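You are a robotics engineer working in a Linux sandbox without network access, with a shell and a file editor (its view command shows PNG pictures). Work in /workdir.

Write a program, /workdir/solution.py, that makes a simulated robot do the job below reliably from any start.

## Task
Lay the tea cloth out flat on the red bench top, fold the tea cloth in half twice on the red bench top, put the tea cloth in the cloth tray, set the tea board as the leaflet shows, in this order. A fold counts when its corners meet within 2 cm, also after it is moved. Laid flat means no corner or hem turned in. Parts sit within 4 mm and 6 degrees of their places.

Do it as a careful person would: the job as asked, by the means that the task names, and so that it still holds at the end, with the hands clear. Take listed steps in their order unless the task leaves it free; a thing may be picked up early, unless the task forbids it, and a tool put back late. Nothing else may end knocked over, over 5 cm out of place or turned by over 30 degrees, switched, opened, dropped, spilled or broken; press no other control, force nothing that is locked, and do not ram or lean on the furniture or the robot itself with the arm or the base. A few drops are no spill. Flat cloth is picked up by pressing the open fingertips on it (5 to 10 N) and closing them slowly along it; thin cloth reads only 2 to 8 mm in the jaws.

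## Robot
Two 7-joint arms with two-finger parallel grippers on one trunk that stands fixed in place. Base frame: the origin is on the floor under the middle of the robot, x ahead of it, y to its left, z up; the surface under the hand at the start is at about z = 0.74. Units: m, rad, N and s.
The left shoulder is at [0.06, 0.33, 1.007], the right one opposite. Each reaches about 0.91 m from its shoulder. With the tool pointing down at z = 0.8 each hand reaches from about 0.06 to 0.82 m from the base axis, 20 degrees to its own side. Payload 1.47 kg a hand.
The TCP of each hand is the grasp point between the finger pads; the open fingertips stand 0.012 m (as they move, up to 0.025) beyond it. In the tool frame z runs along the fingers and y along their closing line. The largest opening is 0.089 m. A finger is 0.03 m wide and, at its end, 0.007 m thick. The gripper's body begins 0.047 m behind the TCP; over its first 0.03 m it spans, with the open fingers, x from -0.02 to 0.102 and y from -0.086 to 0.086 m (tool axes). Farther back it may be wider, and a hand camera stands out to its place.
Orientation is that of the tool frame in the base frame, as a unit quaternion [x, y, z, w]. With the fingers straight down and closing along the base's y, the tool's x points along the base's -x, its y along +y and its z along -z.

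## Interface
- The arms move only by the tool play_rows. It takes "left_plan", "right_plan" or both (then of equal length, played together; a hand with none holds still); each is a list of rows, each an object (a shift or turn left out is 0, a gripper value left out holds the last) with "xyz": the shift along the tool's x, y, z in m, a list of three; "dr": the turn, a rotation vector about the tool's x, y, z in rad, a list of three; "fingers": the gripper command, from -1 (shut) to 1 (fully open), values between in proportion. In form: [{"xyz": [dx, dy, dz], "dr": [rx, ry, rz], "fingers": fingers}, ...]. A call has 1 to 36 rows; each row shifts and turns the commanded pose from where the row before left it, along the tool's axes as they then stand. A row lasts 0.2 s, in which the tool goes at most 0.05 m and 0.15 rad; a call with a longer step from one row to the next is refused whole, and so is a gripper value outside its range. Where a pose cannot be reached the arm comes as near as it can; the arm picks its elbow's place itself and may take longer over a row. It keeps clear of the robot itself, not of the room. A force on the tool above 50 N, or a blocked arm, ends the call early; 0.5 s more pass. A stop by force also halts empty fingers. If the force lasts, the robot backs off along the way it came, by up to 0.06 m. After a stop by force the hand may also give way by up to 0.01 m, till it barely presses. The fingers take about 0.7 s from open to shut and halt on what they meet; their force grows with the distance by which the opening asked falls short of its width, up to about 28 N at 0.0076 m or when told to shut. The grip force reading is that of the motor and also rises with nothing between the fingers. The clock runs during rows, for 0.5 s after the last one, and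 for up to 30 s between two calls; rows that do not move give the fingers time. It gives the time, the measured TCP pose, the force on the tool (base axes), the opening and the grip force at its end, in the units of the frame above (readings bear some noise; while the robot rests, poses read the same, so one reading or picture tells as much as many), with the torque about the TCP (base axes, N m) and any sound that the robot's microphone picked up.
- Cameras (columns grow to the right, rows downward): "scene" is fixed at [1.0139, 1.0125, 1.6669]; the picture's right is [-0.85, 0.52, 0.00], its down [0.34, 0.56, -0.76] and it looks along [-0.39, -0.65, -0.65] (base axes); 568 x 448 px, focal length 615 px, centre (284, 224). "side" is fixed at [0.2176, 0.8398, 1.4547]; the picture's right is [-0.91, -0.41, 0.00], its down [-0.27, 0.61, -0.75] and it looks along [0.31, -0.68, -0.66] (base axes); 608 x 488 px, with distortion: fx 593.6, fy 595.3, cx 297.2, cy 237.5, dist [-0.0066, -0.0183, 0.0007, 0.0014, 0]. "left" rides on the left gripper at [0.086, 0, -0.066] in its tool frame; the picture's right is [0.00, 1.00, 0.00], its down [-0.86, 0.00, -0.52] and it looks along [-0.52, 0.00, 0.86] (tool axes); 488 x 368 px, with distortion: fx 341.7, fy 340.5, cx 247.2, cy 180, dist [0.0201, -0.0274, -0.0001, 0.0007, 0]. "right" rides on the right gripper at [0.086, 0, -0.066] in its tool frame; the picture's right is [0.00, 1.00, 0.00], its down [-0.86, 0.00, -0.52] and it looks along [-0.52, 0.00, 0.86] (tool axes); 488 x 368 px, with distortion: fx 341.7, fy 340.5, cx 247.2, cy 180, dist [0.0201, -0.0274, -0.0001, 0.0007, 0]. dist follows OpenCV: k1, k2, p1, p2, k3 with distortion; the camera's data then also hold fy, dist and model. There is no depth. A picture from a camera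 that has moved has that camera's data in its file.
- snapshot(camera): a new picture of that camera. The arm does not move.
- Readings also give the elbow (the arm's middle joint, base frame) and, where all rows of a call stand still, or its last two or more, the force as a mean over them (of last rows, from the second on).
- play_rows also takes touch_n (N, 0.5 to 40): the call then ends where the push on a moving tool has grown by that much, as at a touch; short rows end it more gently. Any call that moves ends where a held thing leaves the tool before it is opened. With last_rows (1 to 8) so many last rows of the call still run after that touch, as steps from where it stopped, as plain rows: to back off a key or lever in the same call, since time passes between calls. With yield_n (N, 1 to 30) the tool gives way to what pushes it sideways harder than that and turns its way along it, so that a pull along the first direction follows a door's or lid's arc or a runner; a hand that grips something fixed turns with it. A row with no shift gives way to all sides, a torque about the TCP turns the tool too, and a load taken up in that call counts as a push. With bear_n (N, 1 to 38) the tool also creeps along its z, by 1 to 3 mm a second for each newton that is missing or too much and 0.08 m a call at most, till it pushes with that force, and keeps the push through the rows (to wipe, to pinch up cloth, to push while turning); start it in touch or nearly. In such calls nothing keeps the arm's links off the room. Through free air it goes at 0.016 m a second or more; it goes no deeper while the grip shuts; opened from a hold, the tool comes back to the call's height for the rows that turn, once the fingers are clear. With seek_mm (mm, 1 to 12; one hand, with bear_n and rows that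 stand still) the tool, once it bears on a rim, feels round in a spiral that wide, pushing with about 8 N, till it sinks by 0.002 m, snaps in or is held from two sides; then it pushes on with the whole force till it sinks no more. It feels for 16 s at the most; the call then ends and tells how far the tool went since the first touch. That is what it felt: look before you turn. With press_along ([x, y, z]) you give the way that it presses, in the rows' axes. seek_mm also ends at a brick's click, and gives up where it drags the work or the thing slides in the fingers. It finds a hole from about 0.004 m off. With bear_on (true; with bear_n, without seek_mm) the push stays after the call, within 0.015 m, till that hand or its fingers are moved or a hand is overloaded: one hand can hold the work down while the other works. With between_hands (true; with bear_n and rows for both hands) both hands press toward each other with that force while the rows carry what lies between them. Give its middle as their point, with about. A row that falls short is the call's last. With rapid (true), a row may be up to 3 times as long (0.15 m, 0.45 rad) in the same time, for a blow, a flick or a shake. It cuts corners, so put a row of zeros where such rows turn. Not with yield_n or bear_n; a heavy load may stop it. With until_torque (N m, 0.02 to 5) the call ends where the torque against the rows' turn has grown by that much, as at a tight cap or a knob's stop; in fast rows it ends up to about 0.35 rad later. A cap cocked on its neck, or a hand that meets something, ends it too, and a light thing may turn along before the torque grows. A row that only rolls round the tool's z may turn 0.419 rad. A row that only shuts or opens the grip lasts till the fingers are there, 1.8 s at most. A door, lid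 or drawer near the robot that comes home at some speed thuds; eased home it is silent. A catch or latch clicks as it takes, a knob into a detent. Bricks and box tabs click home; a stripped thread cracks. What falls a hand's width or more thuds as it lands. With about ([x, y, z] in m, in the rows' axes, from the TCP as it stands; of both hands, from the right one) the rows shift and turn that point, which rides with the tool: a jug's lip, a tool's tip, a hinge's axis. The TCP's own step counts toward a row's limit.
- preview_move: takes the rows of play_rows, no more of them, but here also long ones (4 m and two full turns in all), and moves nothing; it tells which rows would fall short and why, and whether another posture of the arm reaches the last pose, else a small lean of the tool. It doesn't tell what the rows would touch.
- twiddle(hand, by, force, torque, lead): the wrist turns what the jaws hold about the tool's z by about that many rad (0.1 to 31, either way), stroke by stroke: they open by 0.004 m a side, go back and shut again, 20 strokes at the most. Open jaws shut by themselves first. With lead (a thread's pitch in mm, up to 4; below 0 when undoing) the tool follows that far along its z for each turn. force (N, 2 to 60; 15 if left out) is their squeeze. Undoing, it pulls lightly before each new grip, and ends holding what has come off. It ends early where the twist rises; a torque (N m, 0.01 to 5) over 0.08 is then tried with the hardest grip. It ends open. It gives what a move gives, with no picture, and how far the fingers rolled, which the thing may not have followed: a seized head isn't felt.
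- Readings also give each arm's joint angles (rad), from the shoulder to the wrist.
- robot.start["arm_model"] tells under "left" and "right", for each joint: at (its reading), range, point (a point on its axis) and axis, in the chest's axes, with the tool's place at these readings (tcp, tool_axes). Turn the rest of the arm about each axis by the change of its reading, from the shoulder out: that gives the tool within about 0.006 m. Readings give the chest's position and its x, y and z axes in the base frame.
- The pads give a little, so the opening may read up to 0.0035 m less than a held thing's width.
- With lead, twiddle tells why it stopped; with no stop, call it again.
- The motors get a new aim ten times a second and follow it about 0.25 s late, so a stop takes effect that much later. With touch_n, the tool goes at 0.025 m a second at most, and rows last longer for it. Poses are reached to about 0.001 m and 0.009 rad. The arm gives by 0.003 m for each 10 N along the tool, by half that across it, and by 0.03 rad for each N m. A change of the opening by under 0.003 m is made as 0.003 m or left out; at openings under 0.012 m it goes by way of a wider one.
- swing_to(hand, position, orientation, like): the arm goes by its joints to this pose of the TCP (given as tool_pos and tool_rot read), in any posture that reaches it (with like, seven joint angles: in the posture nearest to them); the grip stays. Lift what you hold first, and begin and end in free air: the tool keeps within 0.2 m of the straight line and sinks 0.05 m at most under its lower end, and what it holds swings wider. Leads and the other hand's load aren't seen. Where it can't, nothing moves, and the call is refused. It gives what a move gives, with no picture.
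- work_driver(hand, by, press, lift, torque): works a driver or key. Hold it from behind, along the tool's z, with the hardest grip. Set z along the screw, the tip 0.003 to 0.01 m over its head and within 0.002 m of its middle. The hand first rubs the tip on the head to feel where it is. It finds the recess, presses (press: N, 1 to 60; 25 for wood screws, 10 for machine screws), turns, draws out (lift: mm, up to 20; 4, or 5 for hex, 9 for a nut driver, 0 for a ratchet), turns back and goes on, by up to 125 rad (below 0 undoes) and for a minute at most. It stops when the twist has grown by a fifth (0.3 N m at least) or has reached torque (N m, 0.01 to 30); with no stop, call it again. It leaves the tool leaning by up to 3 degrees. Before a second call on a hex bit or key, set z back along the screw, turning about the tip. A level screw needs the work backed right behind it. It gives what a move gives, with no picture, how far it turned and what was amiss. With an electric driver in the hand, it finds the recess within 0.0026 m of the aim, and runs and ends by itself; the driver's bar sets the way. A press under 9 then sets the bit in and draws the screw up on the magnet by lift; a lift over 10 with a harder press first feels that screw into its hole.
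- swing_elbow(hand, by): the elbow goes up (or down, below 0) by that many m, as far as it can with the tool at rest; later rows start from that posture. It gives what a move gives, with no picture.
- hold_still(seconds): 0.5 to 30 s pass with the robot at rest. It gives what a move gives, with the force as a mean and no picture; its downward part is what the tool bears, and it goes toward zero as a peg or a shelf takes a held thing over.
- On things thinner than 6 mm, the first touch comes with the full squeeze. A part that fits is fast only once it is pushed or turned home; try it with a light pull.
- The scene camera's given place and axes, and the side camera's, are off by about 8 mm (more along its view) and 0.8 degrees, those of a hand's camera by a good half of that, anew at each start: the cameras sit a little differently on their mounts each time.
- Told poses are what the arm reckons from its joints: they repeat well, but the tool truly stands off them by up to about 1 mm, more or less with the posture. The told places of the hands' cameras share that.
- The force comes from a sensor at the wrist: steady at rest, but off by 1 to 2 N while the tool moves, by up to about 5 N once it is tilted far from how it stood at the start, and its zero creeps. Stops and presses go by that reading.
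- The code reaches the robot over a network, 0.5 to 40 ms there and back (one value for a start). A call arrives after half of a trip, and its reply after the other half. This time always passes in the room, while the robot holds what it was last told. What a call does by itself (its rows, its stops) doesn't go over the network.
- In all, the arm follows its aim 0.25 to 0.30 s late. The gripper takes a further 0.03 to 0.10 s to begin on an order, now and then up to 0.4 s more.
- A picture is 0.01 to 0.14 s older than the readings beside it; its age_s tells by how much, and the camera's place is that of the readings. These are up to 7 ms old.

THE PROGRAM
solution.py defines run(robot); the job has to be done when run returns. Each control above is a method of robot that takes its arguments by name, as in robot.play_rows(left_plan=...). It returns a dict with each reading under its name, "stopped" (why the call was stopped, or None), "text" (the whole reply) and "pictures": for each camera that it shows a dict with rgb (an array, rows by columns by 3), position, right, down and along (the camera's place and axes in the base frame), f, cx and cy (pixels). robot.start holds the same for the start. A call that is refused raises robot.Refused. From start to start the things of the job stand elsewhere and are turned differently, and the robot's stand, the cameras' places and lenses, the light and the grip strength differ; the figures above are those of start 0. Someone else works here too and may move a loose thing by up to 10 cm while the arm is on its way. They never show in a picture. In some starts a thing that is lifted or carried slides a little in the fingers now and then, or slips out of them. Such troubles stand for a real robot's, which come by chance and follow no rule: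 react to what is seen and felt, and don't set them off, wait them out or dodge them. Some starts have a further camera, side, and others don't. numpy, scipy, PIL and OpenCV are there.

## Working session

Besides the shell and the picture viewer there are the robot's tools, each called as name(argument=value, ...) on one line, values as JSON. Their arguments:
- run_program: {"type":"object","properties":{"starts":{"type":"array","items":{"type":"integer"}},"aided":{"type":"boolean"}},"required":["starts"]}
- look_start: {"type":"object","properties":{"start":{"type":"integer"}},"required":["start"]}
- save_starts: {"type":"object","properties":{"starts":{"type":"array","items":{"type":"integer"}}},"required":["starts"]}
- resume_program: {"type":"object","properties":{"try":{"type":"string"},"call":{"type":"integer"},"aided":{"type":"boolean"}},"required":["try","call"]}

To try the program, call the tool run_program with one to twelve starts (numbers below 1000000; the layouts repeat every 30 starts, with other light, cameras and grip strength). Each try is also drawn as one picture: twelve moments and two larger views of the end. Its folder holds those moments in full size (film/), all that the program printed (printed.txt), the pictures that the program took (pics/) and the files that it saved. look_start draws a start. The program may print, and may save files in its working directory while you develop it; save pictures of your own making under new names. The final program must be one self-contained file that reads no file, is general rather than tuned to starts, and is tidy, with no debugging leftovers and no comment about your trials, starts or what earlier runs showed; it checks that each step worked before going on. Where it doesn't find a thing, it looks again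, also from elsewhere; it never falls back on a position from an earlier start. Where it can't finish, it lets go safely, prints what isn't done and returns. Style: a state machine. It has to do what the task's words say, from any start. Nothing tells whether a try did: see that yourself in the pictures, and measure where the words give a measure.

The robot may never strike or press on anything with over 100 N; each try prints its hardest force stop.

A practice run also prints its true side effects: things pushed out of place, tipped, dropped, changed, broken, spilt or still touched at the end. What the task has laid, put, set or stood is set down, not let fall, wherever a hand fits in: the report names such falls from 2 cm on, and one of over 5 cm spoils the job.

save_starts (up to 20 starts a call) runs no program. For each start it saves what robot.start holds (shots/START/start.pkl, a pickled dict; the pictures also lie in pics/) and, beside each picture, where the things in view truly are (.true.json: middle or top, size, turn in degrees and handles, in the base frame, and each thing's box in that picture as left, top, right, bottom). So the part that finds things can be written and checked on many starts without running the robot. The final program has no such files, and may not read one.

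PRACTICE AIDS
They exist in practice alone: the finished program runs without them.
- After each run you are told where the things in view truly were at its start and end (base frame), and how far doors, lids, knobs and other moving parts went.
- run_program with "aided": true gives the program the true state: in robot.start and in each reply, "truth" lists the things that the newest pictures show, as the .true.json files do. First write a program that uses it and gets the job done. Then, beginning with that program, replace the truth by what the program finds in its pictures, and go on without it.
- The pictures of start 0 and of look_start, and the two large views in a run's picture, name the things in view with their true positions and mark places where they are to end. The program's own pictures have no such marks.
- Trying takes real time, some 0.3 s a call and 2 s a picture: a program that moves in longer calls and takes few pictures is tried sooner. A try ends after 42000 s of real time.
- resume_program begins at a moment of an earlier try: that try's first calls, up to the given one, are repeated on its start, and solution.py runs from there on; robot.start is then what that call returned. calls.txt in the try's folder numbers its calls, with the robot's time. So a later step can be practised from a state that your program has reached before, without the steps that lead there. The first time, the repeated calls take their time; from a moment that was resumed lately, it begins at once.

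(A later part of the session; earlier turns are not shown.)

```bash
cd /workdir; cat dev/m_arm.py; cat dev/looks.py; cat dev/snaps.py; ls runs | tail -14; ls runs/156_start692 | head -20
```

```text
HOME = {"left": np.array([0.44, 0.45, 1.1, PI, 0, 0]), "right": np.array([0.5, -0.27, 1.1, PI, 0, 0])}


def row_between(start, end):
    back = rotation(start).T
    return {"xyz": (back @ (end - start)[:3]).tolist(), "dr": Rot.from_matrix(back @ rotation(end)).as_rotvec().tolist()}


class Arms:
    """Moves both arms through lists of poses and keeps the last readings."""

    def __init__(self, robot):
        self.robot = robot
        self.last = robot.start
        self.mounts = {hand: np.zeros(6) for hand in HANDS}
        self.rest = {"left": pose_at("left", [0.42, 0.58, 1.08], PI), "right": pose_at("right", [0.5, -0.35, 1.08], PI)}

    def pose(self, hand):
        yaw, lean = attitude(Rot.from_quat(self.last[hand + "_tool_rot"]).as_matrix())
        return np.r_[self.last[hand + "_tool_pos"], yaw, lean]

    def width(self, hand):
        return self.last[hand + "_width"]

    def pull(self, hand):
        """The level part of the force on a hand."""
        return np.array(self.last[hand + "_ft_force"]) * [1, 1, 0]

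    def tip(self, hand):
        pose = self.pose(hand)
        return pose[:3] + tip_length(self.width(hand)) * rotation(pose)[:, 2]

    def call(self, control, **arguments):
        try:
            self.last = control(**arguments)
        except self.robot.Refused as refusal:
            raise Trouble("a call was refused: %s" % refusal) from None
        return self.last["stopped"]

    def play(self, plans, **options):
        return self.call(self.robot.play_rows, **{hand + "_plan": rows for hand, rows in plans.items()}, **options)

    def tracks(self, ways, step=0.045, turn=0.13):
        """Cuts ways into steps. Close to the bench, a hand sinks slowly, so that it meets nothing hard at speed."""
        stages = np.array([np.vstack([self.pose(hand), way]) for hand, way in ways.items()])
        stages[..., 3] = [[easy_yaw(hand, p) + twist(hand, p, p[3]) for p in own] for hand, own in zip(ways, stages)]
        legs = np.diff(stages, axis=1)
        sinks = -legs[..., 2] * (stages[:, 1:, 2] < BENCH_Z + 0.07)
        counts = np.ceil(np.max([norm(legs[..., :3]) / step, norm(legs[..., 3:]) / turn, sinks / 0.01], axis=(0, 1)) + 1e-6).astype(int)
        return {hand: np.vstack([own[:1]] + [np.linspace(own[i], own[i + 1], n + 1)[1:] for i, n in enumerate(counts)])
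                for hand, own in zip(ways, stages)}

    def move(self, ways, step=0.045, turn=0.13, width=None, **options):
        """Takes each hand through its poses. Returns why it stopped if options allow a stop."""
        ways = {hand: np.array([pose_at(hand, p[:3], p[3], p[4:]) for p in np.atleast_2d(way)]) for hand, way in ways.items()}
        if step <= 0.005:
            self.wait(0.5)
        plans = {hand: [row_between(*pair) for pair in zip(poses, poses[1:])] for hand, poses in self.tracks(ways, step, turn).items()}
        if width is not None:
            for rows in plans.values():
                rows[0]["fingers"] = finger_command(width)
        for first in range(0, len(next(iter(plans.values()))), 36):
            stopped = self.play({hand: rows[first:first + 36] for hand, rows in plans.items()}, **options)
            if stopped and options:
                return stopped
            if stopped:
                raise Trouble("a move was stopped: " + str(stopped))
        for hand, way in ways.items():
            if norm(self.pose(hand)[:3] - way[-1, :3]) > (0.04 if "bear_n" in options else 0.015):
                dbg(log, "SHORT", hand, way[-1], self.pose(hand), self.last[hand + "_joint angles"])
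                raise Trouble("the %s hand fell short" % hand)
        return None

    def cross(self, ways, **options):
        """Takes hands through free air. They turn only while they are well apart, and go one after the other if that leaves more room."""
        def apart(poses, hand):
            return poses[hand] + [0, SIDE[hand] * np.clip((0.34 - poses["left"][1] + poses["right"][1]) / len(ways), 0, 0.12), 0, 0, 0, 0]

        def room(order):
            return round(min(0.01, *(arm_gap(dict(zip(order, poses))) for poses in zip(*self.tracks(order).values()))), 2)

        here = {hand: self.pose(hand) for hand in HANDS}
        there = {**here, **{hand: way[0] for hand, way in ways.items()}}
        wide = {hand: [apart(here, hand), apart(there, hand)] for hand in ways}
        orders = [wide] + [{first: wide[first] + wide[first][1:], second: wide[second][:1] + wide[second]} for first, second in permutations(ways, 2)]
        orders = [{hand: [*order[hand], *way] for hand, way in ways.items()} for order in orders]
        self.move(max(orders, key=room) if len(ways) > 1 else orders[0], **options)

    def shift(self, hands, by, **options):
        return self.move({hand: self.pose(hand) + np.r_[by, 0, 0, 0] for hand in hands}, **options)

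    def nudge(self, steps, **options):
        """Shifts each hand by its steps from where it was last told to be, as while it presses on something."""
        return self.play({hand: [{"xyz": (rotation(self.pose(hand)).T @ step).tolist()} for step in own]
                          for hand, own in steps.items()}, **options)

    def grip(self, hands, width):
        self.play({hand: [{"fingers": finger_command(width)}] for hand in hands})

    def wait(self, seconds):
        self.call(self.robot.hold_still, seconds=seconds)

    def swing(self, hand, pose):
        """Goes to a pose by the joints, into the posture with the elbow up and the wrist untwisted."""
        bearing = easy_yaw(hand, pose) - PI
        like = [-SIDE[hand] * bearing, -0.3, 0, 2.0, 0, 1.4, 0]
        self.call(self.robot.swing_to, hand=hand, position=pose[:3].tolist(), like=like,
                  orientation=Rot.from_matrix(rotation(pose)).as_quat().tolist())

    def askew(self, hand):
        """Whether an elbow has wandered aside, or the upper arm has wound up against the first joint."""
        pan, _, roll = self.last[hand + "_joint angles"][:3]
        return abs(roll) > 0.5 or abs(pan - roll) > 1.0 or self.last[hand + "_elbow"][2] < SHOULDER[hand][2] + 0.2

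    def halfway(self, hand):
        """A pose on the way to the place of rest that keeps the wrist away from the shoulder."""
        pose = self.pose(hand)
        middle = (pose + self.rest[hand]) / 2
        middle[:2] += unit(middle[:2] - SHOULDER[hand][:2]) * max(0.44 - reach(hand, middle), 0)
        middle[3] = easy_yaw(hand, middle) + (twist(hand, pose, pose[3]) + twist(hand, self.rest[hand], PI)) / 2
        return middle

    def park(self, hands):
        """Takes hands that are in free air to their places of rest, and brings back their elbows.
        The right elbow comes back first, as a wall may stand on its side."""
        ways = {hand: [self.halfway(hand), self.rest[hand]] for hand in hands
                if norm(self.pose(hand)[:3] - self.rest[hand][:3]) > 0.01 and not (hand == "right" and self.askew(hand))}
        if ways:
            self.cross(ways)
        for hand in filter(self.askew, hands):
            dbg(log, "straighten", hand, np.array(self.last[hand + "_joint angles"][:3]), self.pose(hand)[:3])
            if hand == "right" and arm_gap({hand: HOME[hand], "left": self.pose("left")}) > 0.1:
                self.swing(hand, HOME[hand])
                self.move({hand: self.rest[hand]})
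            else:
                self.swing(hand, self.rest[hand])

    def untangle(self):
        """Frees arms that have run into each other or to the end of a joint."""
        for hand in 2 * HANDS:
            with suppress(Trouble):
                self.shift([hand], [0, 0, 0.05], step=0.02, rapid=False)
            with suppress(Trouble):
                self.shift([hand], 0.1 * unit(HOME[hand][:3] - self.pose(hand)[:3]), step=0.02, rapid=False)
        for hand in 2 * HANDS:
            with suppress(Trouble):
                self.swing(hand, HOME[hand])

    def view(self, hand, settle=0.5):
        self.wait(settle)
        self.shot = self.robot.snapshot(camera=hand)
        view = View(self.shot["pictures"][hand], self.width(hand), self.mounts[hand])
        view.hide(*arm_balls(OTHER[hand], self.pose(OTHER[hand]), np.array(self.last[OTHER[hand] + "_elbow"])))
        return view
"""looks.py RUN kind cols size [from to]: montage of the cloth looks of a clean run; kind j = judge looks, s = stack looks"""
import sys,json,glob; sys.path.insert(0,'/workdir/dev')
from ld import *
run,kind,cols,size=sys.argv[1],sys.argv[2],int(sys.argv[3]),int(sys.argv[4]); lo,hi=map(int,sys.argv[5:7]) if len(sys.argv)>5 else (0,99999)
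def view(f):
    p=json.load(open(f)); p['rgb']=cv2.imread(f[:-4]+'png')[...,::-1].copy(); return S.View(p,.089)
ims=[]
F=sorted(glob.glob('/workdir/runs/%s/pics/*.json'%run),key=lambda f:int(f.split('/')[-1].split('_')[0])); F=[f for f in F if '/000_' not in f and 'true' not in f]
calls=[l.split() for l in open('/workdir/runs/%s/calls.txt'%run) if 'snapshot' in l]
for f,c in zip(F,calls):
    if 'left' not in f or not lo<=int(c[0])<=hi: continue
    p=json.load(open(f)); e,a=np.array(p['position']),np.array(p['along']); d=(.74-e[2])/a[2]; at=(e+d*a)[:2]+[.06*d,0]
    k='j' if abs(d-.53)<.006 else 's' if min(abs(d-.35),abs(d-.3),abs(d-.42))<.004 else ''
    if not k or k not in kind: continue
    h=.25 if k=='j' or d>.4 else .15; G=S.Grid(at-h,at+h,2*h/size); v=view(f); im=v.plan(G,.745)[0][::-1,::-1,::-1][:size,:size].copy()
    cv2.putText(im,'%s %ss'%(c[0],c[1][:-2]),(2,12),0,.42,(0,255,255),1); ims.append(im); print(c[0],f.split('/')[-1],end='; ')
ims+=[0*ims[0]]*(-len(ims)%cols)
cv2.imwrite('/workdir/view/a.png',np.vstack([np.hstack(ims[i:i+cols]) for i in range(0,len(ims),cols)]))
"""snaps.py RUN cols scale call call-call ...: montage of the snapshots of a clean run by call number"""
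import sys,glob; sys.path.insert(0,'/workdir/dev')
from mont import mont
def files(run):
    F=sorted(glob.glob('/workdir/runs/%s/pics/*.png'%run),key=lambda f:int(f.split('/')[-1].split('_')[0])); F=[f for f in F if '/000_' not in f]
    calls=[l.split() for l in open('/workdir/runs/%s/calls.txt'%run) if 'snapshot' in l]
    return {int(c[0]):(f,c[1]) for f,c in zip(F,calls)}
if __name__=='__main__':
    D=files(sys.argv[1]); N=[]
    for a in sys.argv[4:]:
        a=[int(x) for x in a.split('-')]; N+=[n for n in D if a[0]<=n<=a[-1]]
    mont([D[n][0] for n in N],'/workdir/view/a.png',int(sys.argv[2]),float(sys.argv[3]),['%d %ss %s'%(n,D[n][1],D[n][0].split('/')[-1][:-4]) for n in N])
154_start645
155_start645
156_start686
156_start687
156_start688
156_start689
156_start690
156_start691
156_start692
156_start693
156_start694
156_start695
156_start702
156_start703
calls.txt
film
film.png
pics
printed.txt
solution.py
```

```bash
cd /workdir; for s in 691 692 693 695; do echo == $s; cat runs/156_start$s/printed.txt | uniq -c | head -40; done
```

```text
== 691
      1 clear: a move was stopped: stopped in row 6 (left hand): the held thing left the tool; the commanded pose is now the measured one
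      1 fold: the short side was not taken whole
      1 lay_anew: a move was stopped: stopped in row 25 (left hand): the held thing left the tool; the commanded pose is now the measured one
      1 fold: the folds are not clean
      1 set_board: a move was stopped: stopped in row 6 (left hand): the held thing left the tool; the commanded pose is now the measured one
      1 set_board: the caddy does not go into its place
      1 set_board: the lid is not in its place
      1 set_board: the strainer is not in its place
      1 set_board: the pot is not in its place
     29 set_board: the pot is not in view
      1 Not done: set the tea board
== 692
      2 lay_anew: the pinch holds no cloth
      1 Not done: lay the cloth flat, fold the cloth twice, put the cloth in the tray, set the tea board
== 693
      1 scrape: the left hand fell short
      1 lay_anew: the pinch holds no cloth
      1 scrape: the left hand fell short
      1 draw_hem: a move was stopped: stopped in row 3 (right hand): the arm was blocked; the commanded pose is now the measured one
== 695
      1 set_board: the grip on the strainer is not right
      1 set_board: a move was stopped: stopped in row 14 (left hand): the held thing left the tool; the commanded pose is now the measured one
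      2 set_board: the cup does not go into its place
```

```bash
cd /workdir; time python3 dev/looks.py 156_start692 j 12 130 > /tmp/l692.txt; cp view/a.png view/692.png; tr ';' '\n' < /tmp/l692.txt | wc -l; sed -n 300,340p runs/156_start692/calls.txt
```

```text
165
300 635.6 s play_rows
301 636.6 s hold_still
302 639.8 s play_rows
303 642.1 s play_rows
304 644.1 s play_rows
305 645.1 s play_rows
306 646.3 s play_rows
307 649.6 s play_rows
308 653.8 s play_rows
309 654.9 s hold_still
310 654.9 s snapshot
311 659.0 s play_rows
312 665.8 s play_rows
313 666.9 s hold_still
314 668.7 s play_rows
315 669.8 s hold_still
316 671.7 s play_rows
317 673.5 s play_rows
318 675.5 s play_rows
319 676.6 s play_rows
320 677.8 s play_rows
321 680.4 s play_rows
322 684.2 s play_rows
323 685.9 s swing_to
324 692.9 s play_rows
325 694.0 s hold_still
326 696.0 s play_rows
327 697.0 s hold_still
328 699.0 s play_rows
329 701.2 s play_rows
330 703.2 s play_rows
331 704.3 s play_rows
332 705.5 s play_rows
333 708.1 s play_rows
334 713.2 s play_rows
335 716.9 s play_rows
336 718.0 s hold_still
337 718.0 s snapshot
338 723.3 s play_rows
339 728.9 s play_rows
340 730.0 s hold_still
real	0m2.475s
user	0m2.211s
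sys	0m0.240s
```

View /workdir/view/692.png

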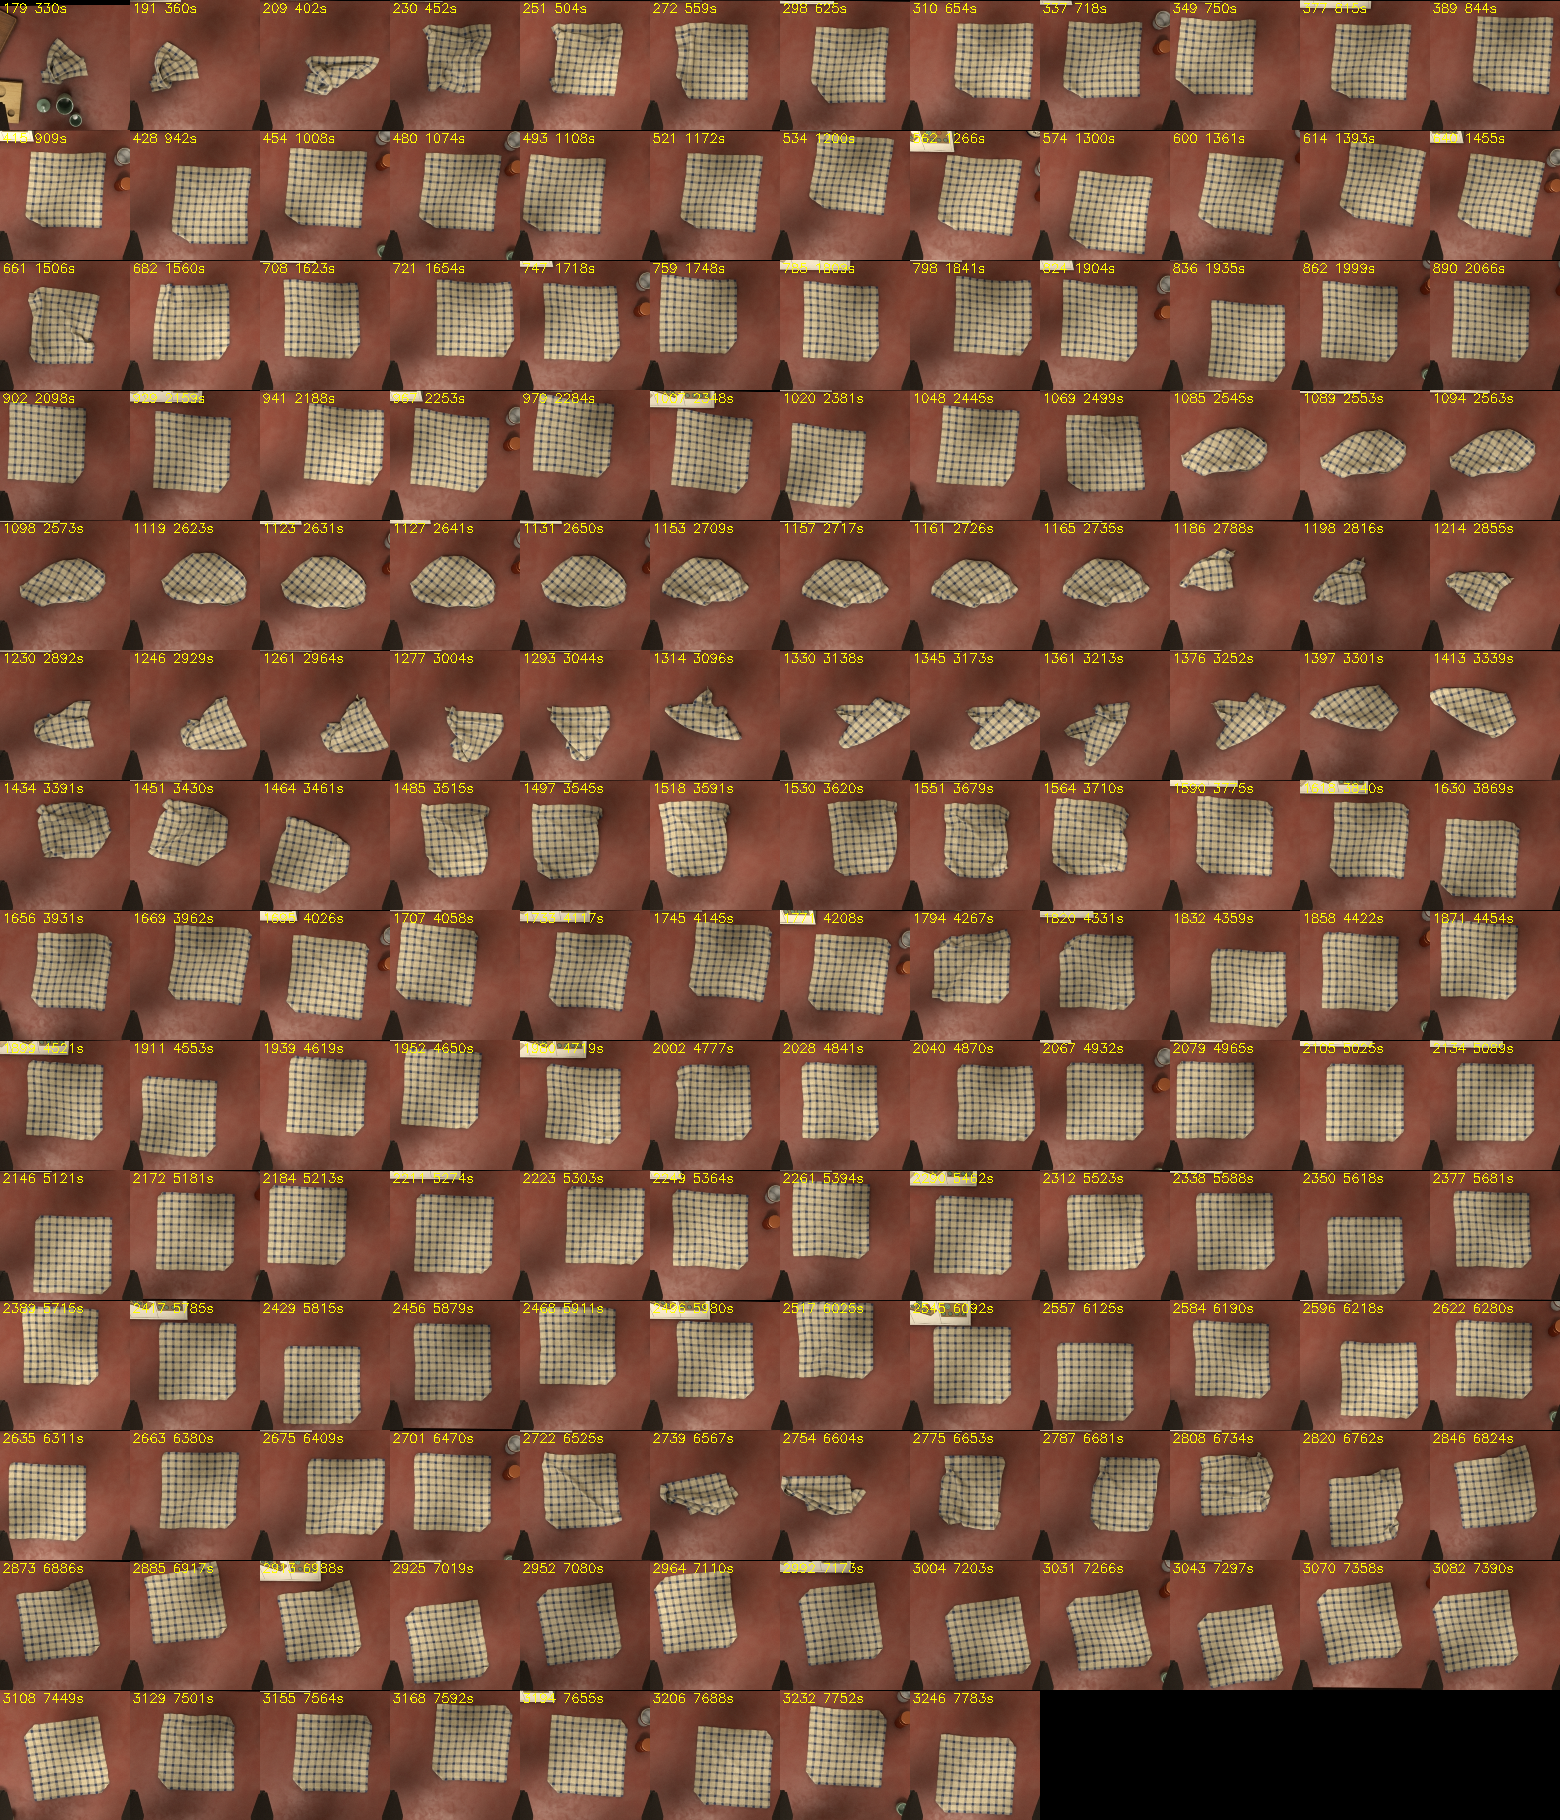

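```bash
cd /workdir; python3 dev/looks.py 156_start692 j 4 380 290 430 >/dev/null; cp view/a.png view/692b.png; python3 dev/looks.py 156_start693 j 12 130 >/dev/null; cp view/a.png view/693.png;  python3 dev/looks.py 156_start691 js 12 130 >/dev/null; cp view/a.png view/691.png; grep -n "near" dev/m_bench.py; grep -h "^zone" runs/1[3-5]*/printed.txt | awk '{for(i=1;i<=NF;i++) if($i=="near") print $(i+1)}' | sort -n | uniq | tr '\n' ' '; ls runs/156_start692/film; ls dev
```

```text
156:        near = norm(pixels - view.project(spot)) < 0.06 * view.K[0, 0] / norm(spot - view.eye)
157:        mask = ndimage.binary_opening(coloured(view, kind) & near, iterations=2)
247:        """The bench's near edge, and its ends."""
257:        self.near, self.ends = self.outline(views)
258:        self.top = (cells[..., 0] >= self.near) & (cells[..., 1] >= self.ends[0]) & (cells[..., 1] <= self.ends[1])
270:            if (part.doubt < 7 and self.near - 0.02 < part.at[0] < 0.87
327:        self.fold = np.array([max(self.near + 0.16, min(self.far - 0.2, 0.47)), self.zone[1]])
401:        return np.minimum(points[..., 0] - self.near, np.minimum(points[..., 1] - self.ends[0], self.ends[1] - points[..., 1]))
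00_0s.png
01_115s.png
02_317s.png
03_829s.png
04_1271s.png
05_1925s.png
06_2774s.png
07_3409s.png
08_4192s.png
09_5426s.png
10_6666s.png
11_7788s.png
base0.py
checks.py
chk1.py
chk2.py
chk3.py
clr.py
cols.sh
cshots.py
cz.py
dr.py
dr2.py
draws.py
e1.py
e10.py
e11.py
e12.py
e13.py
e14.py
e15.py
e16.py
e17.py
e18.py
e19.py
e2.py
e20.py
e21.py
e22.py
e23.py
e24.py
e25.py
e26.py
e26_good.py
e27.py
e28.py
e29.py
e3.py
e30.py
e31.py
e32.py
e33.py
e34.py
e4.py
e40.py
e41.py
e42.py
e43.py
e44.py
e45.py
e46.py
e47.py
e48.py
e49.py
e5.py
e50.py
e51.py
e52.py
e53.py
e54.py
e55.py
e56.py
e57.py
e58.py
e59.py
e6.py
e7.py
e8.py
e9.py
ed.py
edge.py
final.py
first.sh
fl.sh
flat.py
folds.py
folds2.py
folds3.py
folds4.py
gab.py
gab2.py
head.py
heaps.py
held.py
hems.py
hemveto.py
hl.py
hs.py
hs2.py
hs3.py
hv.py
kite.py
last.sh
lay.py
layers.py
ld.py
lib.py
lid.py
looks.py
m_arm.py
m_bench.py
m_cloth.py
m_geo.py
m_job.py
m_parts.py
m_view.py
mk.sh
mkd.sh
mock.py
mock2.py
mock3.py
mont.py
mounts071.pkl
names.py
notch.py
old_cloth.py
osh.sh
pairfit.py
pairfit2.py
pairfit3.py
pairs.py
phase.py
pics.sh
plan_tow.py
policy.py
prof.py
rows.sh
sc.py
sc2.py
scr.py
seq.sh
show.sh
sides.py
sl.sh
snaps.py
soldev.py
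spine.py
sq.sh
stows.py
stretch.py
supp.py
t1.py
t2.py
t3.py
t4.py
t5.py
tint.py
tipshow.py
top.py
topc.py
tracks.py
trayl.py
trk2.py
trk3.py
tuck.py
variant.txt
ver.py
virt.py
vis0.py
ways645.pkl
wv.py
x_cloth.py
x_dbg.py
x_truth.py
zoom.py
```

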